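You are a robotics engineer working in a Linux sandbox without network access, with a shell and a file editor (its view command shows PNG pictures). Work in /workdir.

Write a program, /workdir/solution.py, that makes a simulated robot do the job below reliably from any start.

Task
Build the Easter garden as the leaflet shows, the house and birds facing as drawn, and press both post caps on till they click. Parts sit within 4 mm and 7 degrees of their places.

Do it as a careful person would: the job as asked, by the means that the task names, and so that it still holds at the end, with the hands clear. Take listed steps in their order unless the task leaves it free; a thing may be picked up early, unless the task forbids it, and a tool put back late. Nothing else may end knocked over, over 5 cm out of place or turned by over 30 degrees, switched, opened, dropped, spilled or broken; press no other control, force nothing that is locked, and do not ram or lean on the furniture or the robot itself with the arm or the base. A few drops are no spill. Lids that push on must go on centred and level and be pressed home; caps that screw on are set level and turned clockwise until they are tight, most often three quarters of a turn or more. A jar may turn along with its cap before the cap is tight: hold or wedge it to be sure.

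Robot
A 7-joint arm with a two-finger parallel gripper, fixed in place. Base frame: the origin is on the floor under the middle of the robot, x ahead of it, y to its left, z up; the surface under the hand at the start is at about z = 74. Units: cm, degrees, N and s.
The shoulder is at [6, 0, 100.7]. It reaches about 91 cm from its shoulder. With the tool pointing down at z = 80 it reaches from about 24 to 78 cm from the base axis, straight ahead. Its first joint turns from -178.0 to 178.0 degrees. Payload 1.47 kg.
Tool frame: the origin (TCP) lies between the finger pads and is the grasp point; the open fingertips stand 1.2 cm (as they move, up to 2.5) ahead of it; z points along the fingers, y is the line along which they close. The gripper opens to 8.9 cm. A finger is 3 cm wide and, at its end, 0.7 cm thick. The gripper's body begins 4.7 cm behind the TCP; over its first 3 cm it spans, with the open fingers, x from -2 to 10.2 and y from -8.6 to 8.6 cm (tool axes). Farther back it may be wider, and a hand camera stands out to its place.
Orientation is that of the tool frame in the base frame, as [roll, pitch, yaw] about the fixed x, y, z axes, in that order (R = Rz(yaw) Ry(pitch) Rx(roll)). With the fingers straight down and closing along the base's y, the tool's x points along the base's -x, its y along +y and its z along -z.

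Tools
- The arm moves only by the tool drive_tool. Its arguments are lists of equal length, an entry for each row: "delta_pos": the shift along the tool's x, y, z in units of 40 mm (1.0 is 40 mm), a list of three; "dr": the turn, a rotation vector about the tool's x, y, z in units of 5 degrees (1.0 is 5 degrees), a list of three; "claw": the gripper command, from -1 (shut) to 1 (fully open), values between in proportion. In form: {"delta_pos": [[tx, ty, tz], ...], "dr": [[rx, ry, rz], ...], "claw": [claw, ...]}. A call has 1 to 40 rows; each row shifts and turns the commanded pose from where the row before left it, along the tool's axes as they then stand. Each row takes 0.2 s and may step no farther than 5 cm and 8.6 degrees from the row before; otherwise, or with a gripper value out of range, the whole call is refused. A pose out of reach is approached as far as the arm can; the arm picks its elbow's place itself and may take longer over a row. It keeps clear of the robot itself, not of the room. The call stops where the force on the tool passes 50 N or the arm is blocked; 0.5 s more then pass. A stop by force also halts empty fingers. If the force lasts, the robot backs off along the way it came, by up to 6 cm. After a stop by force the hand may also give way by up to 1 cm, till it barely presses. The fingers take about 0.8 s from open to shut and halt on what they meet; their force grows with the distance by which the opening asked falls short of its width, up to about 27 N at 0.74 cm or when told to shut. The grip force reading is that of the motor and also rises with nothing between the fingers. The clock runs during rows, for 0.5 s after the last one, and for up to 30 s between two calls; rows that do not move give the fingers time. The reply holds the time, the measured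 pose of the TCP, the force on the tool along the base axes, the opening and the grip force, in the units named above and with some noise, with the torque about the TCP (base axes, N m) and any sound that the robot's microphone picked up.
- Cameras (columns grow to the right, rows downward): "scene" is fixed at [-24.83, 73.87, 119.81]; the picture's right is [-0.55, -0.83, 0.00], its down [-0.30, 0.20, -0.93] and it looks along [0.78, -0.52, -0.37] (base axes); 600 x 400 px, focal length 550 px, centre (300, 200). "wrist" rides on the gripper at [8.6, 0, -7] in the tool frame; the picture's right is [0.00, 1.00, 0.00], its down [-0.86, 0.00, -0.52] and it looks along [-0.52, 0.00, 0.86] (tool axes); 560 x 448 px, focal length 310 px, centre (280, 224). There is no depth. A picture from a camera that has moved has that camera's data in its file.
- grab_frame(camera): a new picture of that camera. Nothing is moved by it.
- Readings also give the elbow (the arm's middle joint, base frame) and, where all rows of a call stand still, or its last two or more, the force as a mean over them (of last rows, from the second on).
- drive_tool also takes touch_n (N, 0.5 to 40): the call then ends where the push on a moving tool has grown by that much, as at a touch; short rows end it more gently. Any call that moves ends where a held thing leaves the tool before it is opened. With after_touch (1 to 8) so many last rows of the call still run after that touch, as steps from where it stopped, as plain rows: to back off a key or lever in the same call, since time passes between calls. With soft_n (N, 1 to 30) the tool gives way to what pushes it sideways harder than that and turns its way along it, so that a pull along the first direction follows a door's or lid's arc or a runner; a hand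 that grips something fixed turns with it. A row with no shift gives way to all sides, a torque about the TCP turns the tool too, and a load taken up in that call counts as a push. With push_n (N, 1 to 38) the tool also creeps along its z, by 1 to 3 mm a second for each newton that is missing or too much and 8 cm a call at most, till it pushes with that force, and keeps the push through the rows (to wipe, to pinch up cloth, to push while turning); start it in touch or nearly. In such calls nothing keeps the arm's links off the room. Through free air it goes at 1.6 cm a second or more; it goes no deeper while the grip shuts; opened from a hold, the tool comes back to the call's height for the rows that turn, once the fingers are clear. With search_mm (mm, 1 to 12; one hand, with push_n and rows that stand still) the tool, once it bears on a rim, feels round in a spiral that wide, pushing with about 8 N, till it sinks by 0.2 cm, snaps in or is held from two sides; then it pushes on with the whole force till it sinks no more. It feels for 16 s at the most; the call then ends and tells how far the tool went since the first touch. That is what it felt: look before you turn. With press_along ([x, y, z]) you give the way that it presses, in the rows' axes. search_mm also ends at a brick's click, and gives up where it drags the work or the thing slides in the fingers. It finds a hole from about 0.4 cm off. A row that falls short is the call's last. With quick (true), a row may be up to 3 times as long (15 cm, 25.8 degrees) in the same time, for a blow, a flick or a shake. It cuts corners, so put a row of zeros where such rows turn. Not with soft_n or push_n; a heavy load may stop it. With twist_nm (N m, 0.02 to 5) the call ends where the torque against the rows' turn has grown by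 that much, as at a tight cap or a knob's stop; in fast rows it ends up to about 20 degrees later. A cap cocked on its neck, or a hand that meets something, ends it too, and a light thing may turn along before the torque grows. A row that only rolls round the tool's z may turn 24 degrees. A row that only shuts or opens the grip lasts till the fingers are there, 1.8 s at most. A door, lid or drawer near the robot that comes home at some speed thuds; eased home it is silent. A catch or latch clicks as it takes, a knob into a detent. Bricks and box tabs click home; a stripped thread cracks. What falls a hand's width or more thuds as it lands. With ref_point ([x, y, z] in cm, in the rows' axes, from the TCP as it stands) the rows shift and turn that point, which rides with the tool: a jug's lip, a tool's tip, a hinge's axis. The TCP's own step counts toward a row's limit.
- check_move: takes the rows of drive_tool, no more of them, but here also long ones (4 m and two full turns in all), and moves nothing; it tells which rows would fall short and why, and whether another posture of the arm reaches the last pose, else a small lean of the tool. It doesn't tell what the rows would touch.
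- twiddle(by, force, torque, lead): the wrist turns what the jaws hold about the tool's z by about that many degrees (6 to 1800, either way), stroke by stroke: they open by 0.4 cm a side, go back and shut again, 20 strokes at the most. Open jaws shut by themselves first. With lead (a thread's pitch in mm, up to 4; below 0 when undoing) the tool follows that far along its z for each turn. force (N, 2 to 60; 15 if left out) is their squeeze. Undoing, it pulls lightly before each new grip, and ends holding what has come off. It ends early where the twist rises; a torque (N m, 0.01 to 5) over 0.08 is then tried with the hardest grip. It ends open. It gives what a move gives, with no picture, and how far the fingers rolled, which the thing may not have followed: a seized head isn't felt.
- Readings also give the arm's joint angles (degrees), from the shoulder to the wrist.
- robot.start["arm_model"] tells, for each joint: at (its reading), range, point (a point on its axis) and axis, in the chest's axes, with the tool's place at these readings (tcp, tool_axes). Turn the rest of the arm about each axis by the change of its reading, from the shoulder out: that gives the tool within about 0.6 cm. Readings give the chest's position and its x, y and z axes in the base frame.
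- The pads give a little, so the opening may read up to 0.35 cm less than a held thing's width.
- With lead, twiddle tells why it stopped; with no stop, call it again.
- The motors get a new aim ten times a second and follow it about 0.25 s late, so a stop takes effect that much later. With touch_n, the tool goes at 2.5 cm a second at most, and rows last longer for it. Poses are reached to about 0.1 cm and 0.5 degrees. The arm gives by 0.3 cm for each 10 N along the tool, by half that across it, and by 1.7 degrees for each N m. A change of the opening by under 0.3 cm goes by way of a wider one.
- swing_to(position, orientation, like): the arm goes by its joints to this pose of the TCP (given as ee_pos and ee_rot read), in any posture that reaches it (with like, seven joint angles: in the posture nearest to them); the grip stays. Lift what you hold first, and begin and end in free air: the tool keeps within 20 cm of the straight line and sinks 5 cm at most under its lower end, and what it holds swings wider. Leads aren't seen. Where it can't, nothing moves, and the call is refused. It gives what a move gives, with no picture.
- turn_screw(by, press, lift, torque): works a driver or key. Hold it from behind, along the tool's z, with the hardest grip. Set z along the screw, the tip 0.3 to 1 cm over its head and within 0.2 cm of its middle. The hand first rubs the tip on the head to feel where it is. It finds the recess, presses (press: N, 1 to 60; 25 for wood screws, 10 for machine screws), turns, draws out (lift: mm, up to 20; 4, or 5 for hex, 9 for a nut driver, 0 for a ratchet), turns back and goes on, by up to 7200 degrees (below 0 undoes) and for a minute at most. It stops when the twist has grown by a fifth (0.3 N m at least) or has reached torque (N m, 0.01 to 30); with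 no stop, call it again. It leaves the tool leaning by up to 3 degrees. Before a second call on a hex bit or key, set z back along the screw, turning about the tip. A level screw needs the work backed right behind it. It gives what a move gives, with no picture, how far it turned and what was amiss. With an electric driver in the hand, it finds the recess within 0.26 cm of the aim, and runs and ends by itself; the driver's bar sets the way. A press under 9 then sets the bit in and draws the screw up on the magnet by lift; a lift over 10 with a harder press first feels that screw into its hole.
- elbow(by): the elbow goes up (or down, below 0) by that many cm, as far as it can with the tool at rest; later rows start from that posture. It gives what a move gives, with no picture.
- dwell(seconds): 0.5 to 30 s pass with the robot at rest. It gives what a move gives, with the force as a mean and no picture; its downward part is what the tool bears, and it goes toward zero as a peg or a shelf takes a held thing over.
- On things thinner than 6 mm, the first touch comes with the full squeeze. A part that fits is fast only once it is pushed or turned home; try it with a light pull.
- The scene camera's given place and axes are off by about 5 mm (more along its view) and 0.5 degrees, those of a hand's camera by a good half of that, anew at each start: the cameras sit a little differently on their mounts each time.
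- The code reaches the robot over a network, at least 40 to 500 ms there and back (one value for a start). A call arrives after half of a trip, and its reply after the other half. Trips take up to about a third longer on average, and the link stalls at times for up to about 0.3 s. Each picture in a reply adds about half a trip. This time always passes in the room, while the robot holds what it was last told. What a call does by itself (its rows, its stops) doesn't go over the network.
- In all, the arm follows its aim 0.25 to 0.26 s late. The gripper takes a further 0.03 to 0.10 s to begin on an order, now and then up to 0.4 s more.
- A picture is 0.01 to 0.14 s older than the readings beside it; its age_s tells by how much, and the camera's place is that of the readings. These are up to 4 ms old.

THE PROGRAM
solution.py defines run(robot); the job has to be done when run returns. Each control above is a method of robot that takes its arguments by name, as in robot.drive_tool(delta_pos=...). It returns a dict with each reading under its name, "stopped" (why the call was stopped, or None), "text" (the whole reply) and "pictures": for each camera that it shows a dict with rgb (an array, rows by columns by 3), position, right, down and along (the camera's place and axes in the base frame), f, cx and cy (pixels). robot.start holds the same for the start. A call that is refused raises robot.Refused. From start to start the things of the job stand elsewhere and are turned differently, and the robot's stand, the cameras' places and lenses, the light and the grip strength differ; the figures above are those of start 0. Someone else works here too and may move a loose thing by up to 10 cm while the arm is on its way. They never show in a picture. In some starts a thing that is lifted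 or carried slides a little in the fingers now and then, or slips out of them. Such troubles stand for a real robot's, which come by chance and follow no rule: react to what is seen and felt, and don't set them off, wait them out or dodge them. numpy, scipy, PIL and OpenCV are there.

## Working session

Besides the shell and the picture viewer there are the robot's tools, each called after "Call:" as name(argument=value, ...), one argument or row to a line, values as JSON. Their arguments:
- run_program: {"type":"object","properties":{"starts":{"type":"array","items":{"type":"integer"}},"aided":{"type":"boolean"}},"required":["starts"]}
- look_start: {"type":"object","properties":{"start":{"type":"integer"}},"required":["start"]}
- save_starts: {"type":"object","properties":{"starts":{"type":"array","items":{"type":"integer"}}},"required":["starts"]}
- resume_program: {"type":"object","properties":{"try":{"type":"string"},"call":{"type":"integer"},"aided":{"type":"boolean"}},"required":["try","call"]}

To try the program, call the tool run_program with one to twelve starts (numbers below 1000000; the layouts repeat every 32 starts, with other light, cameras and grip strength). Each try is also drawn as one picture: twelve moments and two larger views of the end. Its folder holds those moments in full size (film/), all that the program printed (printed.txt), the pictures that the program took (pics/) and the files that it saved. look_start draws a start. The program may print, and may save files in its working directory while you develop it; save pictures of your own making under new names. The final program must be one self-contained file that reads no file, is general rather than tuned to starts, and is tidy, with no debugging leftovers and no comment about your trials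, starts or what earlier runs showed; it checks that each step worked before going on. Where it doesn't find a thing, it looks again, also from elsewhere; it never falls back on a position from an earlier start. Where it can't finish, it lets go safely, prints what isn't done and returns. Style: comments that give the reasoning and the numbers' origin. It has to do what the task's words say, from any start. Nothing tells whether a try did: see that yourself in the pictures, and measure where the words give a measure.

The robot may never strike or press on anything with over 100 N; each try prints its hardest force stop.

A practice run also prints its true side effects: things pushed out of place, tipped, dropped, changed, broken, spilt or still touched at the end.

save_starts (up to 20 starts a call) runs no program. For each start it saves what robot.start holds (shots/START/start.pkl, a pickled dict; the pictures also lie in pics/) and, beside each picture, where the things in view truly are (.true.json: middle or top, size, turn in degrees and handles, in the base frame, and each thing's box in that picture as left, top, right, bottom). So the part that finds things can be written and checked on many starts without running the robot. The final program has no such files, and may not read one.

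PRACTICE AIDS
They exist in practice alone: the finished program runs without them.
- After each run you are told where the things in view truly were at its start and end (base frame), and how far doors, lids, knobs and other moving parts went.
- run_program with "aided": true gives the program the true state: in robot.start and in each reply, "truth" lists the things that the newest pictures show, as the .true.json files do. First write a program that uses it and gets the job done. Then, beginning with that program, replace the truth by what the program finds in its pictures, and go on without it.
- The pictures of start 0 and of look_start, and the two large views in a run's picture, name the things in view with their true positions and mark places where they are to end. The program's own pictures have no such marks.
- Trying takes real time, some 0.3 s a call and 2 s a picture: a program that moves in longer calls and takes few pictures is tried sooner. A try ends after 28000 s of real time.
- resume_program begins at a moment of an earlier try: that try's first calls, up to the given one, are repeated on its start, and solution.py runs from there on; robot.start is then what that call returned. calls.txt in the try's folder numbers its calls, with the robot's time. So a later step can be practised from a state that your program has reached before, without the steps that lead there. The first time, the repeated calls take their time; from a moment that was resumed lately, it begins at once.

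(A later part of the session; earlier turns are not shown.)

```bash
cd /workdir; cat src/a_geom.py src/b_kit.py
```

```text
import contextlib
import functools
import itertools
import re

import cv2
import numpy as np
from scipy.optimize import least_squares
from scipy.spatial import ConvexHull, cKDTree
from scipy.spatial.transform import Rotation

# ---------------------------------------------------------------------------------------------
# Poses (4 x 4 matrices, cm) and convex solids
# ---------------------------------------------------------------------------------------------

X_AXIS, Y_AXIS, UP = np.eye(3)


def unit(v):
    v = np.asarray(v, float)
    return v / np.maximum(np.linalg.norm(v, axis=-1, keepdims=True), 1e-12)


def turn(axis, degrees):
    return Rotation.from_rotvec(unit(axis) * np.radians(degrees)).as_matrix()


def turn_between(a, b):
    """The shortest rotation that takes direction a to direction b."""
    axis = np.cross(a, b)
    if np.linalg.norm(axis) < 1e-9:
        axis = np.cross(a, [0.6, 0.48, 0.64])
    return turn(axis, angle(a, b))


def angle(a, b):
    return np.degrees(np.arccos(np.clip((unit(a) * unit(b)).sum(-1), -1, 1)))


def turn_size(Ra, Rb):
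    return np.degrees(np.arccos(np.clip(((Ra * Rb).sum((-1, -2)) - 1) / 2, -1, 1)))


def all_around(count):
    """Directions spread evenly over the sphere."""
    z, a = 1 - (2 * np.arange(count) + 1) / count, np.arange(count) * np.pi * (3 - np.sqrt(5))
    return np.c_[np.sqrt(1 - z * z) * np.cos(a), np.sqrt(1 - z * z) * np.sin(a), z]


def pose(p=(0, 0, 0), R=None):
    T = np.eye(4)
    T[:3, 3] = p
    if R is not None:
        T[:3, :3] = R
    return T


def inv(T):
    return np.linalg.inv(T)


def apply(T, points):
    return np.asarray(points, float) @ T[:3, :3].T + T[:3, 3]


def shifted(T, by):
    return pose(T[:3, 3] + by, T[:3, :3])


def nudged(T, step, about):
    """T after the shift step[:3] and the turn step[3:] (radians) about a point."""
    R = Rotation.from_rotvec(step[3:]).as_matrix()
    return pose(about + step[:3] + R @ (T[:3, 3] - about), R @ T[:3, :3])


def difference(T, T0, about):
    """The step that nudges T0 to T; `about` is a point in their own frame."""
    return np.r_[apply(T, about) - apply(T0, about),
                 Rotation.from_matrix(T[:3, :3] @ T0[:3, :3].T).as_rotvec()]


class Solid:
    """The convex hull of some points, in one paint. A mark is only paint and has no bulk."""

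    def __init__(self, points, paint, mark=False):
        self.points = np.asarray(points, float)
        self.paint, self.mark = paint, mark
        hull = ConvexHull(self.points)
        self.triangles, self.normals = hull.simplices, hull.equations[:, :3]
        self.planes = np.unique(hull.equations.round(5), axis=0).astype(np.float32)
        self.middle = (self.points.min(0) + self.points.max(0)) / 2
        self.radius = np.linalg.norm(self.points - self.middle, axis=1).max()
        face, corner = np.nonzero(hull.neighbors > np.arange(len(hull.neighbors))[:, None])
        sides = np.stack([self.normals[face], self.normals[hull.neighbors[face, corner]]], 1)
        ends = np.stack([hull.simplices[face, (corner + k) % 3] for k in (1, 2)], 1)
        bend = angle(sides[:, 0], sides[:, 1])
        self.ends, self.sides, self.sharp = ends[bend > 0.5], sides[bend > 0.5], bend[bend > 0.5] > 50

    def distance(self, points):
        """Signed distance; beyond an edge or corner it reads too small, which is the safe side."""
        return (points.astype(np.float32) @ self.planes[:, :3].T + self.planes[:, 3]).max(-1)

    def hit(self, origin, rays):
        """How far along each unit ray the solid begins (inf where it is missed)."""
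        depth = np.full(len(rays), np.inf)
        to = self.middle - origin
        near = np.nonzero(to @ to - (rays @ to) ** 2 < self.radius ** 2)[0]
        if len(near):
            slope = rays[near].astype(np.float32) @ self.planes[:, :3].T
            slope[slope == 0] = 1e-9
            t = -(self.planes[:, :3] @ origin + self.planes[:, 3]).astype(np.float32) / slope
            enter = np.where(slope < 0, t, -np.inf).max(1)
            leave = np.where(slope > 0, t, np.inf).min(1)
            depth[near] = np.where((enter < leave) & (enter > 0), enter, np.inf)
        return depth


def box(xs, ys, zs):
    return np.array(list(itertools.product(xs, ys, zs)), float)


def block(wide, deep, z0, z1, x=0.0, y=0.0):
    return box((x - wide / 2, x + wide / 2), (y - deep / 2, y + deep / 2), (z0, z1))


def prism(outline_xz, y0, y1):
    return np.array([(x, y, z) for x, z in outline_xz for y in (y0, y1)], float)


def lathe(profile, x=0.0, y=0.0, sides=20):
    """A turned shape from (radius, z) pairs; the corners stand out by as much as the flats fall short."""
    a = np.arange(sides) * 2 * np.pi / sides
    grow = 2 / (1 + np.cos(np.pi / sides))
    return np.array([(x + grow * r * np.cos(t), y + grow * r * np.sin(t), z)
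                     for r, z in profile for t in (a if r > 1e-6 else a[:1])])


def ball(middle, radii, pitch=0.0, sides=20):
    a = np.linspace(0, np.pi, sides // 2 + 1)
    grow = 2 / (1 + np.cos(np.pi / sides))
    round_ = grow * lathe(zip(np.sin(a), np.cos(a)), sides=sides)
    return (round_ * radii) @ turn(Y_AXIS, pitch).T + middle


def cast(solids, origin, rays):
    """For each ray the distance to the first solid and that solid's index (-1 for none)."""
    depths = np.array([s.hit(origin, rays) for s in solids])
    depth = depths.min(0)
    return depth, np.where(np.isfinite(depth), depths.argmin(0), -1)


ROUND = 24  # so many turns stand for all those of a round part


class Model:
    """A rigid thing made of convex solids, in its own frame. It looks the same in `ways` turns about z."""

    def __init__(self, *solids, ways=1):
        self.ways, self.round = ways, ways == ROUND
        self.symmetries = [pose(R=turn(UP, 360 * k / ways)) for k in range(ways)]
        self.solids = [Solid(*s) for s in solids]
        self.bulk = [s for s in self.solids if not s.mark]
        self.points = np.vstack([s.points for s in self.bulk])
        self.middle = (self.points.min(0) + self.points.max(0)) / 2
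        self.radius = np.linalg.norm(self.points - self.middle, axis=1).max()
        self.paints = np.array([s.paint for s in self.solids] + [""])
        self.edges = np.concatenate([s.points[s.ends] for s in self.solids])
        self.sides = np.concatenate([s.sides for s in self.solids])
        self.sharp = np.concatenate([s.sharp for s in self.solids])
        volumes = [ConvexHull(s.points).volume for s in self.bulk]
        self.core = self.bulk[np.argmax(volumes)]
        self.balance = np.average([s.points.mean(0) for s in self.bulk], axis=0, weights=volumes)
        self.corners = self.points[np.unique((self.points @ all_around(60).T).argmax(0))]

    def distance(self, points):
        return np.min([s.distance(points) for s in self.bulk], axis=0)

    def settled(self, R):
        """The attitude into which it rolls from R on level ground: its weight sinks as long as it can."""
        ups = all_around(6000)
        heights, up = ((self.balance - self.points) @ ups.T).max(0), R[2]
        for _ in range(60):
            up = ups[np.where(ups @ up > np.cos(np.radians(4)), heights, np.inf).argmin()]
        return turn_between(R @ (UP if up[2] > 0.995 else up), UP) @ R

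    def aspects(self):
        """What shows from each of many sides: 80 surface points, their solids and the area they stand for."""
        sides, step = all_around(150), self.radius / 22
        grid = np.stack(np.meshgrid(*[np.arange(-22.0, 23) * step] * 2), -1).reshape(-1, 2)
        points, solids, areas = [], [], []
        for side in sides:
            origin = self.middle + 30 * self.radius * side
            rays = unit(self.middle + grid @ turn_between(UP, side)[:, :2].T - origin)
            depth, solid = cast(self.solids, origin, rays)
            hits = np.nonzero(solid >= 0)[0]
            some = hits[(np.arange(80) * 0.618 % 1 * len(hits)).astype(int)]
            points.append(origin + rays[some] * depth[some, None])
            solids.append(solid[some])
            areas.append(len(hits) * step ** 2)
        return sides, np.float32(points), np.array(solids), np.array(areas)

    def skin(self):
        """Points all over the surface."""
        return np.vstack([self.points, self.aspects[1].reshape(-1, 3)[::23]])


# ---------------------------------------------------------------------------------------------
# The kit. Its sizes and paints were measured from camera pictures of the parts.
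# The kit's frame lies on the mat under the middle of the rail: x runs along the fence to the
# right, y away from the robot. The plate's frame is the same, 15 cm farther back. A part's frame
# has its origin at the foot and z up.
# ---------------------------------------------------------------------------------------------

MAT_THICKNESS = 0.6
PLATE_AT = pose((0, 15, 0))
PLATE_TOP = 2.0
FENCE_Y = 5.6
POST_XS = (-12.0, 12.0)
PICKET_XS = (-8.5, -5.1, -1.7, 1.7, 5.1, 8.5)
TULIP_HOLES = {"red": (4.8, 1.2), "pink": (8.1, 1.2), "purple": (11.4, 1.2)}
HOUSE_HOLE, HEN_HOLE, EGG_HOLE = (-9.2, 0.2), (-0.8, 0.2), (9.6, -4.4)
CHICK_HOLES = ((-4.8, -4.8), (3.4, -4.6))
PEG = 1.1  # length of the pegs under the parts
SOCKET = 1.2  # depth of the holes, which pickets and stems go into fully
SMALL_PEG = block(0.78, 0.78, 0.05, PEG), "wood"  # its chamfered end doesn't show


def opening(wide, deep, z, x=0.0, y=0.0):
    return block(wide, deep, z - 0.01, z + 0.003, x, y), "hole", True


def plate_model():
    corner = 1.3
    outline = [(sx * (14 - corner + corner * np.cos(a)), sy * (7.5 - corner + corner * np.sin(a)), z)
               for a in np.radians([0, 30, 60, 90]) for sx in (1, -1) for sy in (1, -1) for z in (0, PLATE_TOP)]
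    return Model((outline, "green"),
                 *[opening(1.02, 1.02, PLATE_TOP, x, FENCE_Y) for x in POST_XS],
                 *[opening(1.83, 0.53, PLATE_TOP, x, FENCE_Y) for x in PICKET_XS],
                 *[(lathe([(0.31, PLATE_TOP - 0.01), (0.31, PLATE_TOP + 0.003)], *at, 12), "hole", True)
                   for at in TULIP_HOLES.values()],
                 opening(2.43, 1.23, PLATE_TOP, *HOUSE_HOLE),
                 *[opening(0.83, 0.83, PLATE_TOP, *at) for at in (HEN_HOLE, EGG_HOLE, *CHICK_HOLES)])


def egg_model():
    def radius(z):  # two half ellipses that meet at the widest place
        return 1.3 * np.sqrt(np.clip(1 - ((z - 2.49) / np.where(z < 2.49, 1.655, 1.94)) ** 2, 0, 1))

    a = np.linspace(0, np.pi / 2, 6)
    z = np.r_[2.49 - 1.655 * np.cos(a[:-1]), 2.49 + 1.94 * np.sin(a)]
    return Model(SMALL_PEG, (lathe(zip(radius(z), z)), "teal"),
                 *[(lathe([(radius(h) + 0.015, h) for h in (mid - 0.13, mid + 0.13)]), "white", True)
                   for mid in (2.23, 3.09)], ways=4)


def house_model():
    arch = [(0.89 * np.cos(a), 3.1 + 0.89 * np.sin(a)) for a in np.linspace(0, np.pi, 7)]
    return Model((block(2.4, 1.2, 0, PEG), "wood"), (block(4.8, 4.0, PEG, 5.69), "cream"),
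                 (block(1.0, 1.0, 5.69, 6.76), "wood"),
                 (prism(arch + [(-0.89, PEG + 0.02), (0.89, PEG + 0.02)], -2.02, -1.99), "brown", True))


def beak(x0, x1, z):
    return np.vstack([box((x0,), (-0.23, 0.23), (z - 0.22, z + 0.22)), (x1, 0, z)]), "orange"


def tulip_model(paint):
    return Model((lathe([(0.3, 0), (0.3, 5)], sides=12), "stem"),
                 (lathe([(0.35, 4.83), (0.77, 5.03), (1.02, 5.5), (1.075, 6), (1.03, 6.6), (0.9, 7.25)]), paint),
                 ways=ROUND)


PLATE = plate_model()
POST = Model((block(1.0, 1.0, 0, PEG), "wood"), (block(1.6, 1.6, PEG, 4.7), "white"),
             (lathe([(0.29, 4.7), (0.29, 6.35), (0.2, 6.5)], sides=12), "wood"), ways=4)
PICKET = Model((prism([(-0.9, 0), (0.9, 0), (-0.9, 6.6), (0.9, 6.6), (-0.1, 7.8), (0.1, 7.8)], -0.25, 0.25), "white"),
               ways=2)
RAIL = Model((block(26, 1.7, 0, 0.8), "white"),
             *[opening(2.09, 0.83, z, x) for x in PICKET_XS for z in (0.8, 0.007)],
             *[opening(0.78, 0.78, z, x) for x in POST_XS for z in (0.8, 0.007)], ways=2)
RAIL.symmetries += [S @ pose((0, 0, 0.8), turn(X_AXIS, 180)) for S in RAIL.symmetries]  # either side may be up
CAP = Model((lathe([(0.68, 0), (0.876, 0.2), (1, 0.45), (1.01, 1.15), (0.97, 1.45), (0.835, 1.72), (0.59, 1.92), (0, 2)]),
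             "blue"), (lathe([(0.3, -0.003), (0.3, 0.01)], sides=12), "hole", True), ways=ROUND)
HOUSE = house_model()
ROOF = Model((prism([(-3.1, 0), (3.1, 0), (-3.1, 0.39), (3.1, 0.39), (0, 2.76)], -2.4, 2.4), "red"), opening(1.03, 1.03, 0.007), ways=2)
TULIPS = {paint: tulip_model(paint) for paint in TULIP_HOLES}
HEN = Model(SMALL_PEG, (lathe([(0.86, PEG), (1.01, 1.755)], sides=16), "orange"),
            (ball((0, 0, 2.75), (1.99, 1.3, 1.43)), "white"), (ball((1.21, 0, 4.41), (0.88, 0.88, 1.28), 0, 16), "white"),
            (box((0.755, 1.68), (-0.14, 0.14), (5.3, 6.1)), "red"), beak(1.97, 2.62, 4.82),
            (np.vstack([prism([(-1, 4.09), (-1.81, 2.87)], -0.34, 0.34),
                        prism([(-2.26, 4.42), (-2.14, 4.65)], -0.28, 0.28)]), "white"),
            *[(ball((1.62, y, 4.74), [0.13] * 3, 0, 6), "black", True) for y in (-0.65, 0.65)])
CHICK = Model(SMALL_PEG, (ball((0, 0, 2.28), (1.416, 1.416, 1.44)), "yellow"),
              (ball((0.24, 0, 4.36), [1.04] * 3, 0, 16), "yellow"), beak(1.2, 1.83, 4.32),
              *[(ball((-0.08, y, 2.62), (0.81, 0.2, 0.66), 9.5, 10), "yellow") for y in (-1.29, 1.29)],
              *[(ball((0.99, y, 4.74), [0.15] * 3, 0, 6), "black", True) for y in (-0.47, 0.47)])
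EGG = egg_model()
NAMES = {POST: "post", PICKET: "picket", RAIL: "rail", CAP: "cap", HOUSE: "house", ROOF: "roof", HEN: "hen",
         CHICK: "chick", EGG: "egg", **{tulip: paint + " tulip" for paint, tulip in TULIPS.items()}}

HOLDER_TOP = 1.3
RACKED_POSTS = [(x, 6.5) for x in (-21.5, -28)]
RACKED_PICKETS = [(x, y) for y in (14, 21) for x in (-20.5, -25.5, -30.5)]
RAIL_REST = 0.8
TULIP_STANDS = [(x, 21.5) for x in (20.5, 26, 31.5)]
PEG_STANDS = [(21, 14), (28, 14), (33.8, 14), (32, 5.5)]
HOUSE_STAND = (23.5, 5.5)
TABLE_FRONT = -10.3
MAT = Model((box((-39, 39), (-7, 26), (-MAT_THICKNESS, 0)), "mat"))
HOLDERS = Model(*[(block(wide, deep, 0, HOLDER_TOP, x, y), "wood") for x, y, wide, deep in (
                    (-24.75, 6.5, 10.1, 2.6), (-25.5, 14, 14, 2), (-25.5, 21, 14, 2), (26, 21.5, 14.2, 2),
                    (27.4, 14, 16.4, 2.6), (23.5, 5.5, 4.8, 3.6), (32, 5.5, 3.2, 2.6))],
                *[(block(1, 4.4, 0, RAIL_REST, x), "wood") for x in (-8.5, 8.5)],
                *[(lathe([(0.2, 0), (0.2, 0.6)], x, -1.5, 8), "wood") for x, _ in RACKED_POSTS],
                *[opening(0.82, 0.82, HOLDER_TOP, *at) for at in PEG_STANDS],
                opening(2.42, 1.22, HOLDER_TOP, *HOUSE_STAND))
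# The leaflet leans back on a foot 19 cm deep; the wedge takes in every lean from 58 to 70 degrees.
LEAFLET = Model(([(x, y, z) for x in (-21, 21) for y, z in ((0, 0), (0, 0.3), (10.5, 28.5), (16.5, 26), (19.1, 0))], "white"))


def fingertip(gap):
    """How far the fingertips stand ahead of the TCP: the fingers swing on 5.5 cm links."""
    return np.sqrt(5.5 ** 2 - (gap / 2 - 0.9) ** 2) - 2.99


def finger_blocks(gap):
    """The corners of each finger and of its knuckle in the tool's frame, as the wrist camera shows them."""
    outlines = ((1.5, [(0, 0), (0.72, 0), (1.3, 1.9), (1.5, 4.3), (0, 4.3)]),
                (1.8, [(0.1, 4.2), (2.0, 4.2), (3.7, 6.2), (4.2, 8.5), (0.1, 7.0)]))
    return [np.array([(x, side * (gap / 2 + out), fingertip(gap) - back) for out, back in outline for x in (-half, half)])
            for half, outline in outlines for side in (1, -1)]
```

```bash
cd /workdir; cat src/c_kin.py src/d_vision.py
```

```text
# ---------------------------------------------------------------------------------------------
# The arm's geometry
# ---------------------------------------------------------------------------------------------

class Kinematics:
    """Forward and inverse kinematics from the arm's own model, for many postures at once."""

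    LIMIT_MARGIN = 10.0  # degrees kept free at each joint stop, for the short straight moves

    def __init__(self, start):
        model = start["arm_model"]
        chest = pose(start["chest position"], np.array(start["chest axes"], float).T)
        self.at = np.array(model["at"], float)
        self.low, self.high = (np.array(model["range"], float) + [self.LIMIT_MARGIN, -self.LIMIT_MARGIN]).T
        self.points = apply(chest, model["point"])
        self.axes = unit(model["axis"]) @ chest[:3, :3].T
        self.tool = pose(start["ee_pos"], Rotation.from_euler("xyz", start["ee_rot"], degrees=True).as_matrix())
        self.shoulder = self.points[1]
        self.skews = np.array([np.cross(np.eye(3), a) for a in self.axes])

    def forward(self, q):
        """The tool's poses, and a point on each joint's axis and that axis."""
        q = np.radians(np.atleast_2d(q) - self.at)
        R, p = np.tile(np.eye(3), (len(q), 1, 1)), np.zeros((len(q), 3))
        points, axes = np.empty((2, len(q), 7, 3))
        for j, K in enumerate(self.skews):
            points[:, j], axes[:, j] = R @ self.points[j] + p, R @ self.axes[j]
            R = R @ (np.eye(3) + np.sin(q[:, j, None, None]) * K + (1 - np.cos(q[:, j, None, None])) * (K @ K))
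            p = points[:, j] - R @ self.points[j]
        T = np.tile(np.eye(4), (len(q), 1, 1))
        T[:, :3, :3], T[:, :3, 3] = R @ self.tool[:3, :3], R @ self.tool[:3, 3] + p
        return T, points, axes

    def inverse(self, goals, seeds=None):
        """Postures for tool poses, and whether each is reached.

        Without seeds the search starts with the elbow up and keeps it there as far as the joint
        stops allow; with seeds it stays as near to them as it can, as the arm itself does.
        """
        goals = np.reshape(goals, (-1, 4, 4))
        if seeds is None:
            wrist = goals[:, :3, 3] - 15 * goals[:, :3, 2] - self.shoulder
            q = np.tile([0.0, 10, 0, 110, 0, 70, 0], (len(goals), 1))
            q[:, 0] = np.degrees(np.arctan2(wrist[:, 1], wrist[:, 0]))
            now = self.forward(q)[0]
            x = (now[:, :3, :3].transpose(0, 2, 1) @ goals[:, :3, :2])
            q[:, 6] = np.degrees(np.arctan2(x[:, 1, 0] - x[:, 0, 1], x[:, 0, 0] + x[:, 1, 1]))
            low, high, rounds = self.low, self.high, 45
        else:
            q = np.array(np.broadcast_to(seeds, (len(goals), 7)), float)
            low, high, rounds = self.low - 0.6 * self.LIMIT_MARGIN, self.high + 0.6 * self.LIMIT_MARGIN, 15
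        lever = 20.0  # cm that count as much as a radian
        for k in range(rounds + 1):
            q = np.clip(q, low, high)
            T, points, axes = self.forward(q)
            twist = Rotation.from_matrix(goals[:, :3, :3] @ T[:, :3, :3].transpose(0, 2, 1)).as_rotvec()
            error = np.c_[goals[:, :3, 3] - T[:, :3, 3], lever * twist]
            if k == rounds:
                return q, np.linalg.norm(error, axis=1) < 0.15
            J = np.concatenate([np.cross(axes, T[:, None, :3, 3] - points), lever * axes], 2)
            pull = np.zeros_like(q)
            if seeds is None and k < rounds - 12:
                pull[:, 2], pull[:, 4] = -0.3 * np.radians(q[:, 2]), -0.08 * np.radians(q[:, 4])
            free = np.ones_like(q)
            for _ in range(2):  # a joint that would pass its stop is left out, and the rest make up for it
                Jf, pf = J * free[:, :, None], pull * free
                rest = error - (pf[:, :, None] * Jf).sum(1)
                step = pf + (Jf @ np.linalg.solve(Jf.transpose(0, 2, 1) @ Jf + 0.5 * np.eye(6), rest[:, :, None]))[..., 0]
                free = free * ~(((q <= low) & (step < 0)) | ((q >= high) & (step > 0)))
            q = q + np.degrees(step) / np.maximum(1, np.abs(step).max(1, keepdims=True) / 0.35)


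# ---------------------------------------------------------------------------------------------
# Pictures, and fitting a model's outline to the edges in them
# ---------------------------------------------------------------------------------------------

def camera_pose(picture):
    axes = np.array([picture["right"], picture["down"], picture["along"]]).T
    return pose(picture["position"], Rotation.from_matrix(axes).as_matrix())


class View:
    """A picture and its camera. `mount` is the camera's error on its mount, shared by all its views."""

    def __init__(self, picture, mount, tool=None, gap=None):
        self.given, self.mount, self.tool, self.gap = camera_pose(picture), mount, tool, gap
        self.f, self.centre = picture["f"], np.array([picture["cx"], picture["cy"]]) - 0.5
        self.rgb = np.ascontiguousarray(picture["rgb"], np.uint8)
        self.size = np.array(self.rgb.shape[1::-1])
        self.mask_fingers()

    @property
    def T(self):
        return self.given @ self.mount

    def mask_fingers(self):
        fingers = np.zeros(self.rgb.shape[:2], np.uint8)
        for corners in finger_blocks(self.gap) if self.tool is not None else ():
            cv2.fillConvexPoly(fingers, cv2.convexHull(self.pixels(apply(self.tool, corners)).round().astype(np.int32)), 1)
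        self.clear = cv2.dilate(fingers, np.ones((7, 7), np.uint8)) == 0

    def pixels(self, points):
        seen = apply(inv(self.T), points)
        return seen[..., :2] / np.maximum(seen[..., 2:], 0.5) * self.f + self.centre

    def rays(self, pixels):
        return unit(np.c_[(pixels - self.centre) / self.f, np.ones(len(pixels))]) @ self.T[:3, :3].T

    def on_level(self, pixels, z):
        """Where the pixels' rays meet a level plane."""
        rays, origin = self.rays(pixels), self.T[:3, 3]
        return origin + rays * ((z - origin[2]) / np.minimum(rays[:, 2], -1e-3))[:, None]

    def shows(self, pixels, border=4):
        """Whether the pixels lie in the picture and beside the fingers."""
        at = np.clip(np.round(pixels), 0, self.size - 1).astype(int)
        return ((pixels >= border) & (pixels < self.size - border)).all(-1) & self.clear[at[..., 1], at[..., 0]]


def hidden(things, origin, points, slack=0.05):
    """Which points one of the things (pairs of a model and a pose) hides from the origin."""
    reach, rays = np.linalg.norm(points - origin, axis=1), unit(points - origin)
    covered = np.zeros(len(points), bool)
    for model, T in things:
        to = apply(T, model.middle) - origin
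        near = np.nonzero(to @ to - (rays @ to) ** 2 < model.radius ** 2)[0]
        if len(near):
            covered[near] |= cast(model.bulk, apply(inv(T), origin), rays[near] @ T[:3, :3])[0] < reach[near] - slack
    return covered


def outline(model, T, view, others=(), footed=False):
    """Points of the model where the picture should show an edge, and that edge's normals in the picture.

    They lie 2.5 px apart. Where the foot matters most (`footed`), its edges get four times as many,
    and the top, where a tulip's petals leave the model's outline, gets none.
    """
    origin = apply(inv(T), view.T[:3, 3])
    facing = (model.sides * (origin - model.edges[:, :1])).sum(-1) > 0
    crease = facing.all(1) & model.sharp
    chosen = (facing[:, 0] != facing[:, 1]) | crease
    edges, crease = model.edges[chosen], crease[chosen]
    along = np.diff(view.pixels(apply(T, edges)), axis=1)[:, 0]
    length = np.linalg.norm(along, axis=1)
    spacing = np.where(footed & (edges[..., 2].max(1) < PEG + 0.01), 0.6, 2.5)
    count = np.where(length < 0.5, 0, np.clip(length / spacing, 1, 60)).astype(int)
    edge = np.repeat(np.arange(len(edges)), count)
    share = (np.arange(len(edge)) - (np.cumsum(count) - count)[edge] + 0.5) / count[edge]
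    points = edges[edge, 0] + share[:, None] * (edges[edge, 1] - edges[edge, 0])
    pixels = view.pixels(apply(T, points))
    keep = view.shows(pixels) & ~(footed & (points[:, 2] > 6.3))
    keep[keep] = ~hidden([(model, T), *others], view.T[:3, 3], apply(T, points[keep]))
    points, pixels, edge = points[keep], pixels[keep], edge[keep]
    normals = unit(along[edge])[:, ::-1] * [1, -1]
    left, right = (cast(model.solids, origin, view.rays(pixels + side * normals) @ T[:3, :3])[1] for side in (1.2, -1.2))
    keep = (model.paints[left] != model.paints[right]) | (crease[edge] & (left == right) & (left >= 0))
    return points[keep], normals[keep]


def nearest_edges(view, pixels, normals, reach):
    """How far along its normal from each pixel an edge lies, and how plain it is (0 to 1)."""
    t = np.arange(-reach - 1, reach + 1.01, 0.25)
    line = pixels[:, None] + t[:, None] * normals[:, None]
    image, across = view.rgb.astype(np.float32), normals[:, None, ::-1] * [1, -1]
    profile = sum(cv2.remap(image, np.float32(line + side * across), None, cv2.INTER_CUBIC) for side in (-1, 0, 1)) / 3
    slope, t = np.linalg.norm(profile[:, 4:] - profile[:, :-4], axis=2), t[3:-3]
    before, middle, after = slope[:, :-2], slope[:, 1:-1], slope[:, 2:]
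    merit = ((middle >= before) & (middle > after)) * np.minimum(middle, 40) * np.exp(-0.5 * (t / (0.6 * reach)) ** 2)
    best = np.arange(len(merit)), merit.argmax(1)
    a, b, c = before[best], middle[best], after[best]
    found = merit[best] > 0
    # The grain makes slopes of about 4 levels a pixel; from 19 on an edge counts in full.
    return t[best[1]] + found * 0.125 * (a - c) / np.minimum(a - 2 * b + c, -1e-6), found * np.clip((b - 4) / 15, 0, 1)


def match(model, T, views, reach, others=(), footed=False):
    """For each view: the outline's points and normals, the pixels of the edges found, and their weights."""
    matches = []
    for view in views:
        points, normals = outline(model, T, view, others, footed)
        if len(points):
            pixels = view.pixels(apply(T, points))
            offset, weight = nearest_edges(view, pixels, normals, reach)
            matches.append((view, points, normals, pixels + offset[:, None] * normals, weight))
    return matches


def misses(T, view, points, normals, pixels):
    return ((view.pixels(apply(T, points)) - pixels) * normals).sum(1)


def near(T0, about, shift, degrees, axes=np.eye(3)):
    """A prior: the pose is T0, give or take so much along and about each of the axes (columns)."""
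    spread = np.r_[np.broadcast_to(shift, 3), np.radians(np.broadcast_to(degrees, 3))]
    return lambda T: (difference(T, T0, about).reshape(2, 3) @ axes).ravel() / spread


def fit(model, T, views, prior, reaches=(4, 2.5, 1.5), others=(), footed=False):
    """The pose near T whose outline lies on the pictures' edges, and the share of the outline that does."""
    noise = 1.0  # px; neighbouring samples err together, so each counts less than its own scatter says
    for reach in reaches:
        matches = match(model, T, views, reach, others, footed)
        for _ in range(4):
            about = apply(T, model.middle)
            errors = [prior(T)]
            slopes = [np.array([prior(nudged(T, 1e-4 * step, about)) - errors[0] for step in np.eye(6)]).T / 1e-4]
            for view, points, normals, pixels, weight in matches:
                miss, world = misses(T, view, points, normals, pixels), apply(T, points)
                seen = apply(inv(view.T), world)
                pull = np.c_[normals, -(normals * seen[:, :2]).sum(1) / seen[:, 2]] * (view.f / seen[:, 2:]) @ view.T[:3, :3].T
                weight = np.sqrt(weight / (1 + (miss / (reach / 4)) ** 2)) / noise
                errors.append(weight * miss)
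                slopes.append(weight[:, None] * np.c_[pull, np.cross(world - about, pull)])
            J = np.vstack(slopes)
            T = nudged(T, -np.linalg.solve(J.T @ J + np.eye(6), J.T @ np.concatenate(errors)), about)
    slack = 1.4 if footed else 0.9  # px; a held part is so near that the model's own errors show
    on_edge = [np.minimum(1, 2 * m[4]) * (np.abs(misses(T, *m[:4])) < slack) for m in matches]
    return T, np.concatenate(on_edge).mean() if matches else 0.0


def calibrate(plate, views, others=()):
    """Corrects the views' mount in place, and gives the plate's pose and how well it fits.

    The plate lies level; seen from several sides, its holes tell its place from the camera's error.
    """
    mount, level = views[0].mount, np.eye(6)[[0, 1, 2, 5]]
    spread = np.r_[0.3, 0.3, 0.5, np.radians([0.3] * 3)]  # the mount's error, as the robot's sheet gives it

    def errors(x):
        mount[:] = nudged(np.eye(4), x[:6], np.zeros(3))
        T = nudged(plate, x[6:] @ level, plate[:3, 3])
        return np.concatenate([misses(T, *m[:4]) * np.sqrt(m[4]) for m in matches] + [x[:6] / spread])

    for reach in (8, 5, 3, 2, 1.5):
        matches = match(PLATE, plate, views, reach, others)
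        x = np.r_[difference(mount, np.eye(4), np.zeros(3)), np.zeros(4)]
        x = least_squares(errors, x, loss="cauchy", f_scale=reach / 5, x_scale=np.r_[spread, 0.3, 0.3, 0.3, 0.01], max_nfev=15).x
        errors(x)
        plate = nudged(plate, x[6:] @ level, plate[:3, 3])
    for view in views:
        view.mask_fingers()
    return plate, np.concatenate([np.abs(misses(plate, *m[:4])) < 0.9 for m in matches]).mean()
```

```bash
cd /workdir; cat src/e_find.py src/e_world.py
```

```text
# ---------------------------------------------------------------------------------------------
# Finding things by their paint
# ---------------------------------------------------------------------------------------------

TABLE_Z = 74.0  # from the robot's sheet; the plate's fit gives the exact height


def green_patches(view):
    """The picture's green patches, largest first, as outlines at the height of the plate's top."""
    hue, saturation, value = cv2.split(cv2.cvtColor(cv2.blur(view.rgb, (3, 3)), cv2.COLOR_RGB2HSV))
    green = ((hue > 38) & (hue < 78) & (saturation > 45) & (value > 35)).astype(np.uint8)
    contours, _ = cv2.findContours(cv2.morphologyEx(green, cv2.MORPH_OPEN, np.ones((3, 3))), cv2.RETR_EXTERNAL, cv2.CHAIN_APPROX_NONE)
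    return [view.on_level(c[:, 0], TABLE_Z + MAT_THICKNESS + PLATE_TOP)[:, :2]
            for c in sorted(contours, key=cv2.contourArea, reverse=True)[:4] if cv2.contourArea(c) > 150]


def plate_in(view):
    """The plate's rough pose, if the picture shows all of it."""
    for patch in green_patches(view):
        corners = cv2.boxPoints(cv2.minAreaRect(patch.astype(np.float32)))
        short, long = sorted(np.diff(corners[:3], axis=0), key=np.linalg.norm)
        if abs(np.linalg.norm(long) - 28) < 2.5 and abs(np.linalg.norm(short) - 15) < 2.5:
            poses = [pose((*corners.mean(0), TABLE_Z + MAT_THICKNESS), turn(UP, np.degrees(np.arctan2(long[1], long[0])) + half))
                     for half in (0, 180)]
            # The outline fits either way round; the holes tell the back from the front.
            fits = [fit(PLATE, T, [view], near(T, PLATE.middle, 1, (0.1, 0.1, 3)), (8, 5, 3, 2)) for T in poses]
            T, support = max(fits, key=lambda f: f[1])
            if support > 0.6:
                return T
    return None


# Hue (degrees) and saturation, the scatter along and across the saturation's direction, and the
# brightness as a multiple of the mat's with the scatter of its logarithm. The mat is taken as grey.
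PAINTS = {
    "mat": (0, 0.0, 0.05, 0.04, 0.95, 0.40), "table": (35, 0.37, 0.06, 0.015, 2.3, 0.40),
    "wood": (35, 0.43, 0.06, 0.02, 2.2, 0.40), "green": (109, 0.53, 0.10, 0.025, 2.1, 0.40),
    "hole": (110, 0.40, 0.35, 0.30, 0.6, 0.60), "white": (44, 0.07, 0.05, 0.03, 2.9, 0.28),
    "cream": (42, 0.27, 0.04, 0.012, 2.6, 0.28), "brown": (25, 0.40, 0.08, 0.05, 0.8, 0.30),
    "yellow": (45, 0.74, 0.09, 0.04, 2.5, 0.30), "orange": (22, 0.68, 0.11, 0.04, 1.9, 0.40),
    "red": (3, 0.68, 0.10, 0.025, 2.1, 0.35), "pink": (344, 0.38, 0.05, 0.03, 2.6, 0.30),
    "purple": (273, 0.40, 0.06, 0.035, 1.9, 0.35), "blue": (210, 0.50, 0.08, 0.035, 2.3, 0.35),
    "teal": (182, 0.52, 0.12, 0.05, 1.7, 0.35), "stem": (118, 0.41, 0.08, 0.04, 1.25, 0.35),
    "black": (40, 0.25, 0.25, 0.10, 0.6, 0.50), "glare": (37, 0.27, 0.06, 0.02, 3.8, 0.15),
}
ANY_PAINT = -2.5  # log density of a colour that nothing explains, on the scale of Evidence.likeness
SURE = 3.0  # no pixel counts for more than this, for or against


class Evidence:
    """How much better each pixel of a view suits a paint than what is known to be there."""

    def __init__(self, view, world, skip=()):
        self.view, self.cache = view, {}
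        expected, blocked = self.sketch(world, skip)
        self.open = view.clear & ~blocked
        rgb = view.rgb / world.tint.astype(np.float32)
        hue, saturation, self.value = cv2.split(cv2.cvtColor(rgb, cv2.COLOR_RGB2HSV))
        self.chroma = cv2.polarToCart(saturation, hue, angleInDegrees=True)
        # Dark pixels are grainy, and a clipped channel bends the hue.
        self.doubt = (1.5 / (self.value + 5)) ** 2 + np.float32(0.05 ** 2) * (view.rgb.max(2) > 248)
        levels = [self.value[::4, ::4][(expected == k)[::4, ::4] & self.open[::4, ::4]] / paint[4]
                  for k, paint in enumerate(PAINTS.values())]
        self.brightness = np.log((self.value + 1) / np.float32(np.median(np.concatenate(levels + [[55.0]]))))
        self.known = np.full(expected.shape, ANY_PAINT, np.float32)
        for k, paint in enumerate(PAINTS):
            # Beyond the table (255) lie the grey floor and the robot's stand; the table may shine.
            also = {"mat": 255, "white": 255, "glare": list(PAINTS).index("table")}.get(paint, k)
            where = (expected == k) | (expected == also)
            where = cv2.dilate(where.astype(np.uint8), np.ones((5, 5), np.uint8)) > 0
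            self.known[where] = np.maximum(self.known[where], self.likeness(paint, where))

    def sketch(self, world, skip):
        """The paint that each pixel should show, by its index, and where the leaflet fills the picture."""
        view, index = self.view, list(PAINTS).index
        rows, columns = np.mgrid[1.5:view.size[1]:4, 1.5:view.size[0]:4]
        pixels = np.c_[columns.ravel(), rows.ravel()]
        x, y, _ = apply(inv(world.kit), view.on_level(pixels, world.kit[2, 3])).T
        ground = np.where((abs(x) < 39) & (y > -7) & (y < 26), index("mat"), np.where(y > TABLE_FRONT, index("table"), 255))
        leaflet = np.zeros(len(pixels), bool)
        if world.leaflet.T is not None:
            leaflet = hidden([(LEAFLET, world.leaflet.T)], view.T[:3, 3], view.T[:3, 3] + 300 * view.rays(pixels))
        expected, blocked = (cv2.resize(a.astype(np.uint8).reshape(rows.shape), tuple(view.size), interpolation=cv2.INTER_NEAREST)
                             for a in (ground, leaflet))
        for model, T in world.shapes(world.mat, world.leaflet, *skip):
            eye = apply(inv(T), view.T[:3, 3])
            for solid in model.bulk + [s for s in model.solids if s.mark and s.middle @ eye > 0 or s.paint == "hole"]:
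                points = apply(T, solid.points)
                if apply(inv(view.T), points)[:, 2].min() > 1:
                    cv2.fillConvexPoly(expected, cv2.convexHull(view.pixels(points).round().astype(np.int32)), index(solid.paint))
        return expected, cv2.dilate(blocked, np.ones((9, 9), np.uint8)) > 0

    def likeness(self, paint, where=...):
        """The log density of the pixels' colours under a paint, with long tails for glints and shadows."""
        hue, saturation, along, across, level, spread = PAINTS[paint]
        c, s = float(np.cos(np.radians(hue))), float(np.sin(np.radians(hue)))
        a, b = self.chroma[0][where], self.chroma[1][where]
        along, across = along ** 2 + self.doubt[where], across ** 2 + self.doubt[where]
        off = (a * c + b * s - saturation) ** 2 / along + (b * c - a * s) ** 2 / across
        shade = ((self.brightness[where] - float(np.log(level))) / spread) ** 2
        return -4 * np.log1p(off / 6) - 2.5 * np.log1p(shade / 4) - 0.5 * np.log(along * across * spread ** 2) - 4.5

    def of(self, paint):
        if paint not in self.cache:
            self.cache[paint] = np.clip(self.likeness(paint) - self.known, -SURE, SURE) * self.open
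        return self.cache[paint]


def spot(model, evidences, world, centre=None, within=np.inf):
    """Places where several views show the paint of the model's main solid in about its size, best first."""
    size = -model.core.distance(model.core.middle[None])[0]
    places, maps = [], []
    for evidence in evidences:
        view = evidence.view
        width = max(3, int(1.6 * max(size, 0.5) * view.f / max(view.T[2, 3] - world.kit[2, 3], 12))) | 1
        # A door or an eye may lie in its middle, and glare on the table has the like all round.
        inner, outer = (cv2.blur(np.maximum(evidence.of(model.core.paint), least), (k * width, k * width)) for k, least in ((1, -1.5), (5, 0)))
        maps.append(inner - 2 * outer)
        smooth = cv2.GaussianBlur(inner, (0, 0), width / 3)
        rows, columns = np.nonzero((inner > 0.3) & (smooth >= cv2.dilate(smooth, np.ones((width, width), np.uint8))))
        best = np.argsort(-maps[-1][rows, columns])[:25]
        places += [view.on_level(np.c_[columns[best], rows[best]], world.kit[2, 3] + z) for z in np.arange(0, 8, 0.7)]
    places = np.vstack(places)
    x, y, _ = apply(inv(world.kit), places).T
    above = places[:, 2] - world.ground.at(places)
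    keep = (abs(x) < 62) & (y > TABLE_FRONT - 3) & (y < 48) & (above > size - 0.6) & (above < model.core.middle[2] + 2.5)
    if centre is not None:
        keep &= np.linalg.norm(places - centre, axis=1) < within
    places, total, count = places[keep], -0.03 * abs(above[keep] - size), 0.5  # in doubt, it lies on the ground
    for evidence, merit in zip(evidences, maps):
        pixels = evidence.view.pixels(places)
        columns, rows = np.clip(pixels.round(), 0, evidence.view.size - 1).astype(int).T
        seen = evidence.view.shows(pixels) & evidence.open[rows, columns]
        total, count = total + seen * np.maximum(merit[rows, columns], -1.5), count + seen
    merit, chosen = total / count ** 0.75, []
    for k in np.argsort(-merit):
        if merit[k] > 0.2 and all(np.linalg.norm(places[k] - other) > 1 + 1.5 * size for other in chosen):
            chosen.append(places[k])
    return chosen


def search_poses(model, place, evidences, world, rng):
    """Poses with the model's main solid near the place that cover its paints well, best first.

    Random turns each climb on their own, so that poses which look alike all stay in the race.
    """
    sides, points, solids, areas = model.aspects
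    points, corners = points - np.float32(model.core.middle), np.float32(model.corners - model.core.middle)
    paints, paint_of = np.unique(model.paints[:-1], return_inverse=True)
    maps = [np.array([cv2.copyMakeBorder(cv2.blur(e.of(p), (3, 3)), 1, 1, 1, 1, cv2.BORDER_CONSTANT) for p in paints]) for e in evidences]

    def clearance(R, p):
        outer = corners @ np.float32(R.transpose(0, 2, 1)) + np.float32(p[:, None])
        return (outer[..., 2] - world.ground.at(outer)).min(1)

    def merits(R, p):
        total = -0.5 * areas.mean() * np.minimum(clearance(R, p) ** 2, 1)
        for evidence, stack in zip(evidences, maps):
            view = evidence.view
            axes, eye = view.T[:3, :3], view.T[:3, 3]
            side = (((eye - p)[:, None] @ R)[:, 0] @ sides.T).argmax(1)
            seen = points[side] @ np.float32(R.transpose(0, 2, 1) @ axes) + np.float32((p - eye) @ axes)[:, None]
            at = np.clip(seen[..., :2] / np.maximum(seen[..., 2:], 0.5) * view.f + np.float32(view.centre + 1.5), 0, view.size + 1).astype(np.int32)
            total += areas[side] * stack[paint_of[solids[side]], at[..., 1], at[..., 0]].mean(1)
        return total

    R = Rotation.random(1500, rng).as_matrix()
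    R[:120] = [turn(UP, 3 * k) for k in range(120)]
    p = place + rng.normal(0, 0.15, (len(R), 3))
    sight = unit(sum(unit(e.view.T[:3, 3] - place) for e in evidences) + 0.3 * UP)
    p[::2] -= np.outer(clearance(R[::2], p[::2]) / sight[2], sight)  # half of them start on the ground
    merit = merits(R, p)
    for kept, degrees, shift in [(200, 14, 0.35)] * 3 + [(90, 9, 0.2)] * 5 + [(40, 5, 0.1)] * 8:
        best = np.argsort(-merit)[:kept]
        R, p, merit = R[best], p[best], merit[best]
        for turning, shifting in ((1, 0.3), (0, 1), (0.6, 0.6)):
            R1 = Rotation.from_rotvec(rng.normal(0, turning * np.radians(degrees), (kept, 3))).as_matrix() @ R
            p1 = p + rng.normal(0, shifting * shift, (kept, 3))
            merit1 = merits(R1, p1)
            better = merit1 > merit
            R[better], p[better], merit[better] = R1[better], p1[better], merit1[better]
    return [pose(p[k] - R[k] @ model.core.middle, R[k]) for k in np.argsort(-merit)]


def paint_merit(model, T, evidences, others=()):
    """The evidence summed over all that the views should show of the model, and that area (both in cm^2)."""
    total = area = 0.0
    for evidence in evidences:
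        view = evidence.view
        eye, corners = view.T[:3, 3], view.pixels(apply(T, model.corners))
        low, high = np.maximum(corners.min(0) - 2, 0).astype(int), np.minimum(corners.max(0) + 3, view.size).astype(int)
        if (high <= low).any():
            continue
        scale = np.linalg.norm(apply(T, model.middle) - eye) / view.f
        step = max(1, int(0.035 * model.radius / scale))
        rows, columns = np.mgrid[low[1] // step * step:high[1]:step, low[0] // step * step:high[0]:step].reshape(2, -1)
        rays = view.rays(np.c_[columns, rows])
        depth, solid = cast(model.solids, apply(inv(T), eye), rays @ T[:3, :3])
        seen = (solid >= 0) & evidence.open[rows, columns]
        seen[seen] = ~hidden(others, eye, eye + rays[seen] * depth[seen, None], 0.3)
        for k in np.unique(solid[seen]):
            here = seen & (solid == k)
            total += evidence.of(model.paints[k])[rows[here], columns[here]].sum() * (step * scale) ** 2
        area += seen.sum() * (step * scale) ** 2
    return total, area


def differ(model, T, other):
    """How far two poses of a model are apart (cm, degrees), leaving out turns that change nothing."""
    turned = angle(T[:3, 2], other[:3, 2]) if model.round else min(turn_size((T @ S)[:3, :3], other[:3, :3]) for S in model.symmetries)
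    return np.linalg.norm(apply(T, model.middle) - apply(other, model.middle)), turned


class Sighting:
    """A pose fitted to some views, and how well their edges and paints bear it out."""

    def __init__(self, model, T, evidences, others, prior=None, reaches=(4, 2.5, 1.5)):
        prior = prior or near(T, model.middle, 0.5, 15)
        self.T, self.support = fit(model, T, [e.view for e in evidences], prior, reaches, others)
        paint, self.area = paint_merit(model, self.T, evidences, others)
        self.paint = paint / max(self.area, 1e-6)
        self.merit = paint + SURE * self.support * self.area

    @property
    def holds(self):
        return self.support > 0.45 and self.paint > 0.3


def recognise(model, place, evidences, world, others, rng):
    """The best sighting of a model near a place."""
    evidences_there = [e for e in evidences if e.view.shows(e.view.pixels(place), -20)] or evidences
    guesses = []
    for T in search_poses(model, place, evidences_there, world, rng):
        if len(guesses) < 4 and all(differ(model, T, guess)[1] > 25 for guess in guesses):
            guesses.append(T)
    return plumbed(model, max((Sighting(model, T, evidences, others) for T in guesses), key=lambda s: s.merit), evidences, others)


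def refine(model, best, evidences, others):
    """A beak, a door or a peg is too small to steer the search, so this tries the poses that differ only in those."""
    def turned(R):
        return best.T @ pose(model.core.middle) @ pose(R=R) @ pose(-model.core.middle)

    tumbled = [turned(R) for R in Rotation.create_group("O").as_matrix() if R[2, 2] < 0.5]
    tumbled.sort(key=lambda T: -paint_merit(model, T, evidences, others)[0])
    best = max([best] + [Sighting(model, T, evidences, others) for T in tumbled[:4]], key=lambda s: s.merit)
    spun = [] if model.round else [turned(turn(UP, a)) for a in np.arange(22.5, 360 / model.ways - 1, 22.5)]
    best = max([best] + [Sighting(model, T, evidences, others) for T in spun], key=lambda s: s.merit)
    return plumbed(model, Sighting(model, best.T, evidences, others, reaches=(2, 1.5, 1.5)), evidences, others)


def plumbed(model, sighting, evidences, others):
    """A part that stands on level ground is plumb, which the pictures of a round one hardly tell."""
    if angle(sighting.T[:3, 2], UP) > 12:
        return sighting
    R = turn_between(sighting.T[:3, 2], UP) @ sighting.T[:3, :3]
    T = pose(apply(sighting.T, model.middle) - R @ model.middle, R)
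    plumb = Sighting(model, T, evidences, others, near(T, model.middle, 0.5, (0.01, 0.01, 15)), (2.5, 1.5))
    return plumb if plumb.merit > sighting.merit - 0.12 * sighting.area else sighting


def in_fingers(model, held, view, others, felt=False):
    """A held part's pose in the tool's frame, as the view shows it; it was `held` before.

    Between flat pads a part can slide, and turn about the line between them; a round body can also roll.
    `felt` says that a touch has just told its height.
    """
    tool, T = view.tool, view.tool @ held
    pinch = tool @ pose((0, 0, fingertip(view.gap) - 1))
    centre, sight = apply(inv(T), pinch[:3, 3]), unit(apply(T, model.middle) - view.T[:3, 3])
    across = unit(np.cross(tool[:3, 1], sight))
    axes = np.array([across, tool[:3, 1], np.cross(across, tool[:3, 1])]).T

    def fitted(guess, prior, doubt):
        """The merit counts the outline's samples that lie on an edge, less those that don't."""
        found, support = fit(model, guess, [view], prior, (3, 2.5, 2), others, footed=True)
        return (2 * support - 1) * len(outline(model, found, view, others, footed=True)[0]) - doubt, found

    fits = [fitted(T, near(T, centre, (0.05, 0.06, 0.02), (0.5, 1, 0.5), axes), 0)]
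    down = tool[:3, 1] * tool[2, 1] - UP
    for degrees, drop in itertools.product((0, -4, 4, -10, 10, -18, 18), (0,) if felt else (-0.3, 0, 0.25, 0.5, 0.8)):
        guess = shifted(pinch @ pose(R=turn(Y_AXIS, degrees)) @ inv(pinch) @ T, drop * down)
        doubt = (4 if felt else 16) + abs(degrees) + 15 * abs(drop)  # unless it shows plainly, the part stayed as it was
        fits.append(fitted(guess, near(guess, centre, (0.03 if felt else 0.1, 0.06, 0.02), (0.5, 3, 0.5), axes), doubt))
    T = max(fits, key=lambda f: f[0])[1]
    if model in (CHICK, EGG):
        spun = [(T @ pose(R=turn(UP, spin)), abs(spin) / 2) for spin in range(-40, 50, 10)]
        T = max((fitted(guess, near(guess, centre, 0.03, (2, 2, 5), guess[:3, :3]), doubt) for guess, doubt in spun), key=lambda f: f[0])[1]
        T = fitted(T, near(T, centre, 0.03, (2, 2, 10), T[:3, :3]), 0)[1]
    return inv(tool) @ T


def find_leaflet(evidences, world, rng):
    """The pose at which the leaflet's face covers what isn't table, and the ground before it is bare."""
    face = [(x, 0.5 + 0.44 * up, 0.9 * up) for x in (-20.3, -14, -7, 0, 7, 14, 20.3) for up in (0.2, 1, 3, 8)]
    bare = [(x, -0.6, 0) for x in np.linspace(-20, 20, 14)] + [(x, y, 0) for x in (-21.8, 21.8, -24, 24) for y in (0, 0.5, 1)]
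    points, sign = np.array(face + bare), np.r_[np.ones(len(face)), -np.ones(len(bare))]
    maps = [cv2.blur(np.where(e.known == ANY_PAINT, SURE, e.of("white")) * e.open, (3, 3)) for e in evidences]
    tries = rng.uniform((-25, 22, -25), (25, 45, 25), (6000, 3))
    for spread in (1.5, 1, 0.6, 0.3, 0.15):
        turns = Rotation.from_rotvec(np.outer(np.radians(tries[:, 2]), UP)).as_matrix()
        placed = apply(world.kit, points @ turns.transpose(0, 2, 1) + np.c_[tries[:, :2], np.full(len(tries), -MAT_THICKNESS)][:, None])
        total, count = 0.0, 0.3  # each point counts alike, however many views show it
        for evidence, strange in zip(evidences, maps):
            pixels = evidence.view.pixels(placed)
            at = np.clip(pixels.round(), 0, evidence.view.size - 1).astype(int)
            seen = evidence.view.shows(pixels)
            total, count = total + seen * strange[at[..., 1], at[..., 0]], count + seen
        best = tries[np.argsort(-(total / count) @ sign)[:20]]
        tries = np.repeat(best, 40, 0) + rng.normal(0, spread, (800, 3))
    return world.kit @ pose((*best[0, :2], -MAT_THICKNESS), turn(UP, best[0, 2]))


# ---------------------------------------------------------------------------------------------
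# What is known about the table
# ---------------------------------------------------------------------------------------------

class Thing:
    """Something on the table. T is None while its place is unknown or it is in the hand."""

    def __init__(self, name, model, T=None, carrier=None):
        self.name, self.model, self.T = name, model, T
        self.carrier = carrier  # the plate or the holders, if it stands in one of their holes
        self.lost_at = None  # where it left the fingers
        self.shunned = []  # the tool's poses at grasps that failed


class Seat:
    """A pose for a part on a carrier, how deep the part goes in there, and a cost for choosing it."""

    def __init__(self, carrier, on_carrier, depth=0.0, cost=0.0):
        self.carrier, self.on_carrier, self.depth, self.cost = carrier, on_carrier, depth, cost

    @property
    def T(self):
        return self.carrier.T @ self.on_carrier


class Relief:
    """The height of everything on the table, on a grid in the kit's frame."""

    CELL = 0.1
    LOW, HIGH = np.array([-70.0, -25.0]), np.array([70.0, 65.0])

    def __init__(self, kit, shapes, floor=-MAT_THICKNESS):
        self.from_base, self.wider = inv(kit), {}
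        self.size = ((self.HIGH - self.LOW) / self.CELL).round().astype(int)
        self.heights = np.full(self.size, kit[2, 3] + floor, np.float32)
        for model, T in shapes:
            for solid in model.bulk:
                self.add(solid, self.from_base @ T, kit[2, 3])

    def add(self, solid, T, base):
        cells = (apply(T, solid.points)[:, :2] - self.LOW) / self.CELL
        low, high = np.clip([np.floor(cells.min(0)), np.ceil(cells.max(0)) + 1], 0, self.size).astype(int)
        if (high <= low).any():
            return
        covered = np.zeros(high - low, np.uint8)
        cv2.fillConvexPoly(covered, cv2.convexHull((16 * (cells - low)[:, ::-1]).round().astype(np.int32)), 1, shift=4)
        i, j = np.array(np.nonzero(covered)) + low[:, None]
        normals = solid.planes[:, :3] @ T[:3, :3].T
        upper = normals[:, 2] > 0.1
        normals, offsets = normals[upper], solid.planes[upper, 3] - normals[upper] @ T[:3, 3]
        top = (-((np.c_[i, j] * self.CELL + self.LOW) @ normals[:, :2].T + offsets) / normals[:, 2]).min(1)
        self.heights[i, j] = np.maximum(self.heights[i, j], top + base)

    def at(self, points, margin=0.0):
        """The greatest height within `margin` of each point."""
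        pooled = 5 if margin > 1 else 1  # wide margins make do with a coarser grid
        if margin not in self.wider:
            heights = cv2.dilate(self.heights, np.ones((pooled, pooled), np.uint8))[::pooled, ::pooled]
            width = 2 * round(margin / (pooled * self.CELL)) + 1
            self.wider[margin] = cv2.dilate(heights, cv2.getStructuringElement(cv2.MORPH_ELLIPSE, (width, width)))
        cells = points @ np.float32(self.from_base[:2, :3].T) + np.float32(self.from_base[:2, 3] - self.LOW)
        cells = np.clip(cells / (pooled * self.CELL) + 0.5, 0, np.float32(self.size // pooled - 1)).astype(np.int32)
        return self.wider[margin][cells[..., 0], cells[..., 1]]


class World:
    """The kit as it comes: posts and pickets in their racks, the rail on its rests, the rest loose."""

    def __init__(self, plate, views):
        kit = plate @ inv(PLATE_AT)
        self.mat, self.holders = Thing("mat", MAT, kit), Thing("holders", HOLDERS, kit)
        self.plate, self.leaflet = Thing("plate", PLATE, plate), Thing("leaflet", LEAFLET)
        self.parts = [Thing(NAMES[model], model, kit @ pose((*at, z)), self.holders) for model, places, z in (
            (POST, RACKED_POSTS, HOLDER_TOP - PEG), (PICKET, RACKED_PICKETS, HOLDER_TOP - SOCKET),
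            (RAIL, [(0, 0)], RAIL_REST)) for at in places]
        # Large and plain parts come first: once found, they no longer pass for others.
        self.parts += [Thing(NAMES[model], model) for model in (ROOF, HOUSE, HEN, CHICK, CHICK, EGG, CAP, CAP, *TULIPS.values())]
        self.ground = Relief(kit, self.shapes(*self.parts))
        # The mat is grey, so its colour in the pictures is the tint of the light and the camera.
        bare = apply(kit, box(np.arange(-37.0, 38), (-5, -3, 3, 24.5), (0,)))
        seen = np.vstack([view.rgb[tuple(pixels[view.shows(pixels)].astype(int).T[::-1])]
                          for view in views for pixels in [view.pixels(bare)]])
        self.tint = np.median(seen / (seen.mean(1, keepdims=True) + 1e-3), axis=0)

    @property
    def kit(self):
        return self.holders.T

    def things(self, *skip):
        return [t for t in (self.mat, self.holders, self.plate, self.leaflet, *self.parts) if t.T is not None and t not in skip]

    def shapes(self, *skip):
        return [(t.model, t.T) for t in self.things(*skip)]

    def screens(self, *skip):
        """The shapes that can hide something."""
        return self.shapes(self.mat, *skip)

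    def relief(self, *skip):
        return Relief(self.kit, self.shapes(*skip))

    def shift(self, carrier, T):
        """Puts the plate or the holders at T, with all that stands in them."""
        change = T @ inv(carrier.T)
        for thing in self.things():
            if carrier in (thing, thing.carrier) or (thing is self.mat and carrier is self.holders):
                thing.T = change @ thing.T
        self.ground = self.relief(self.leaflet, *self.parts)
```

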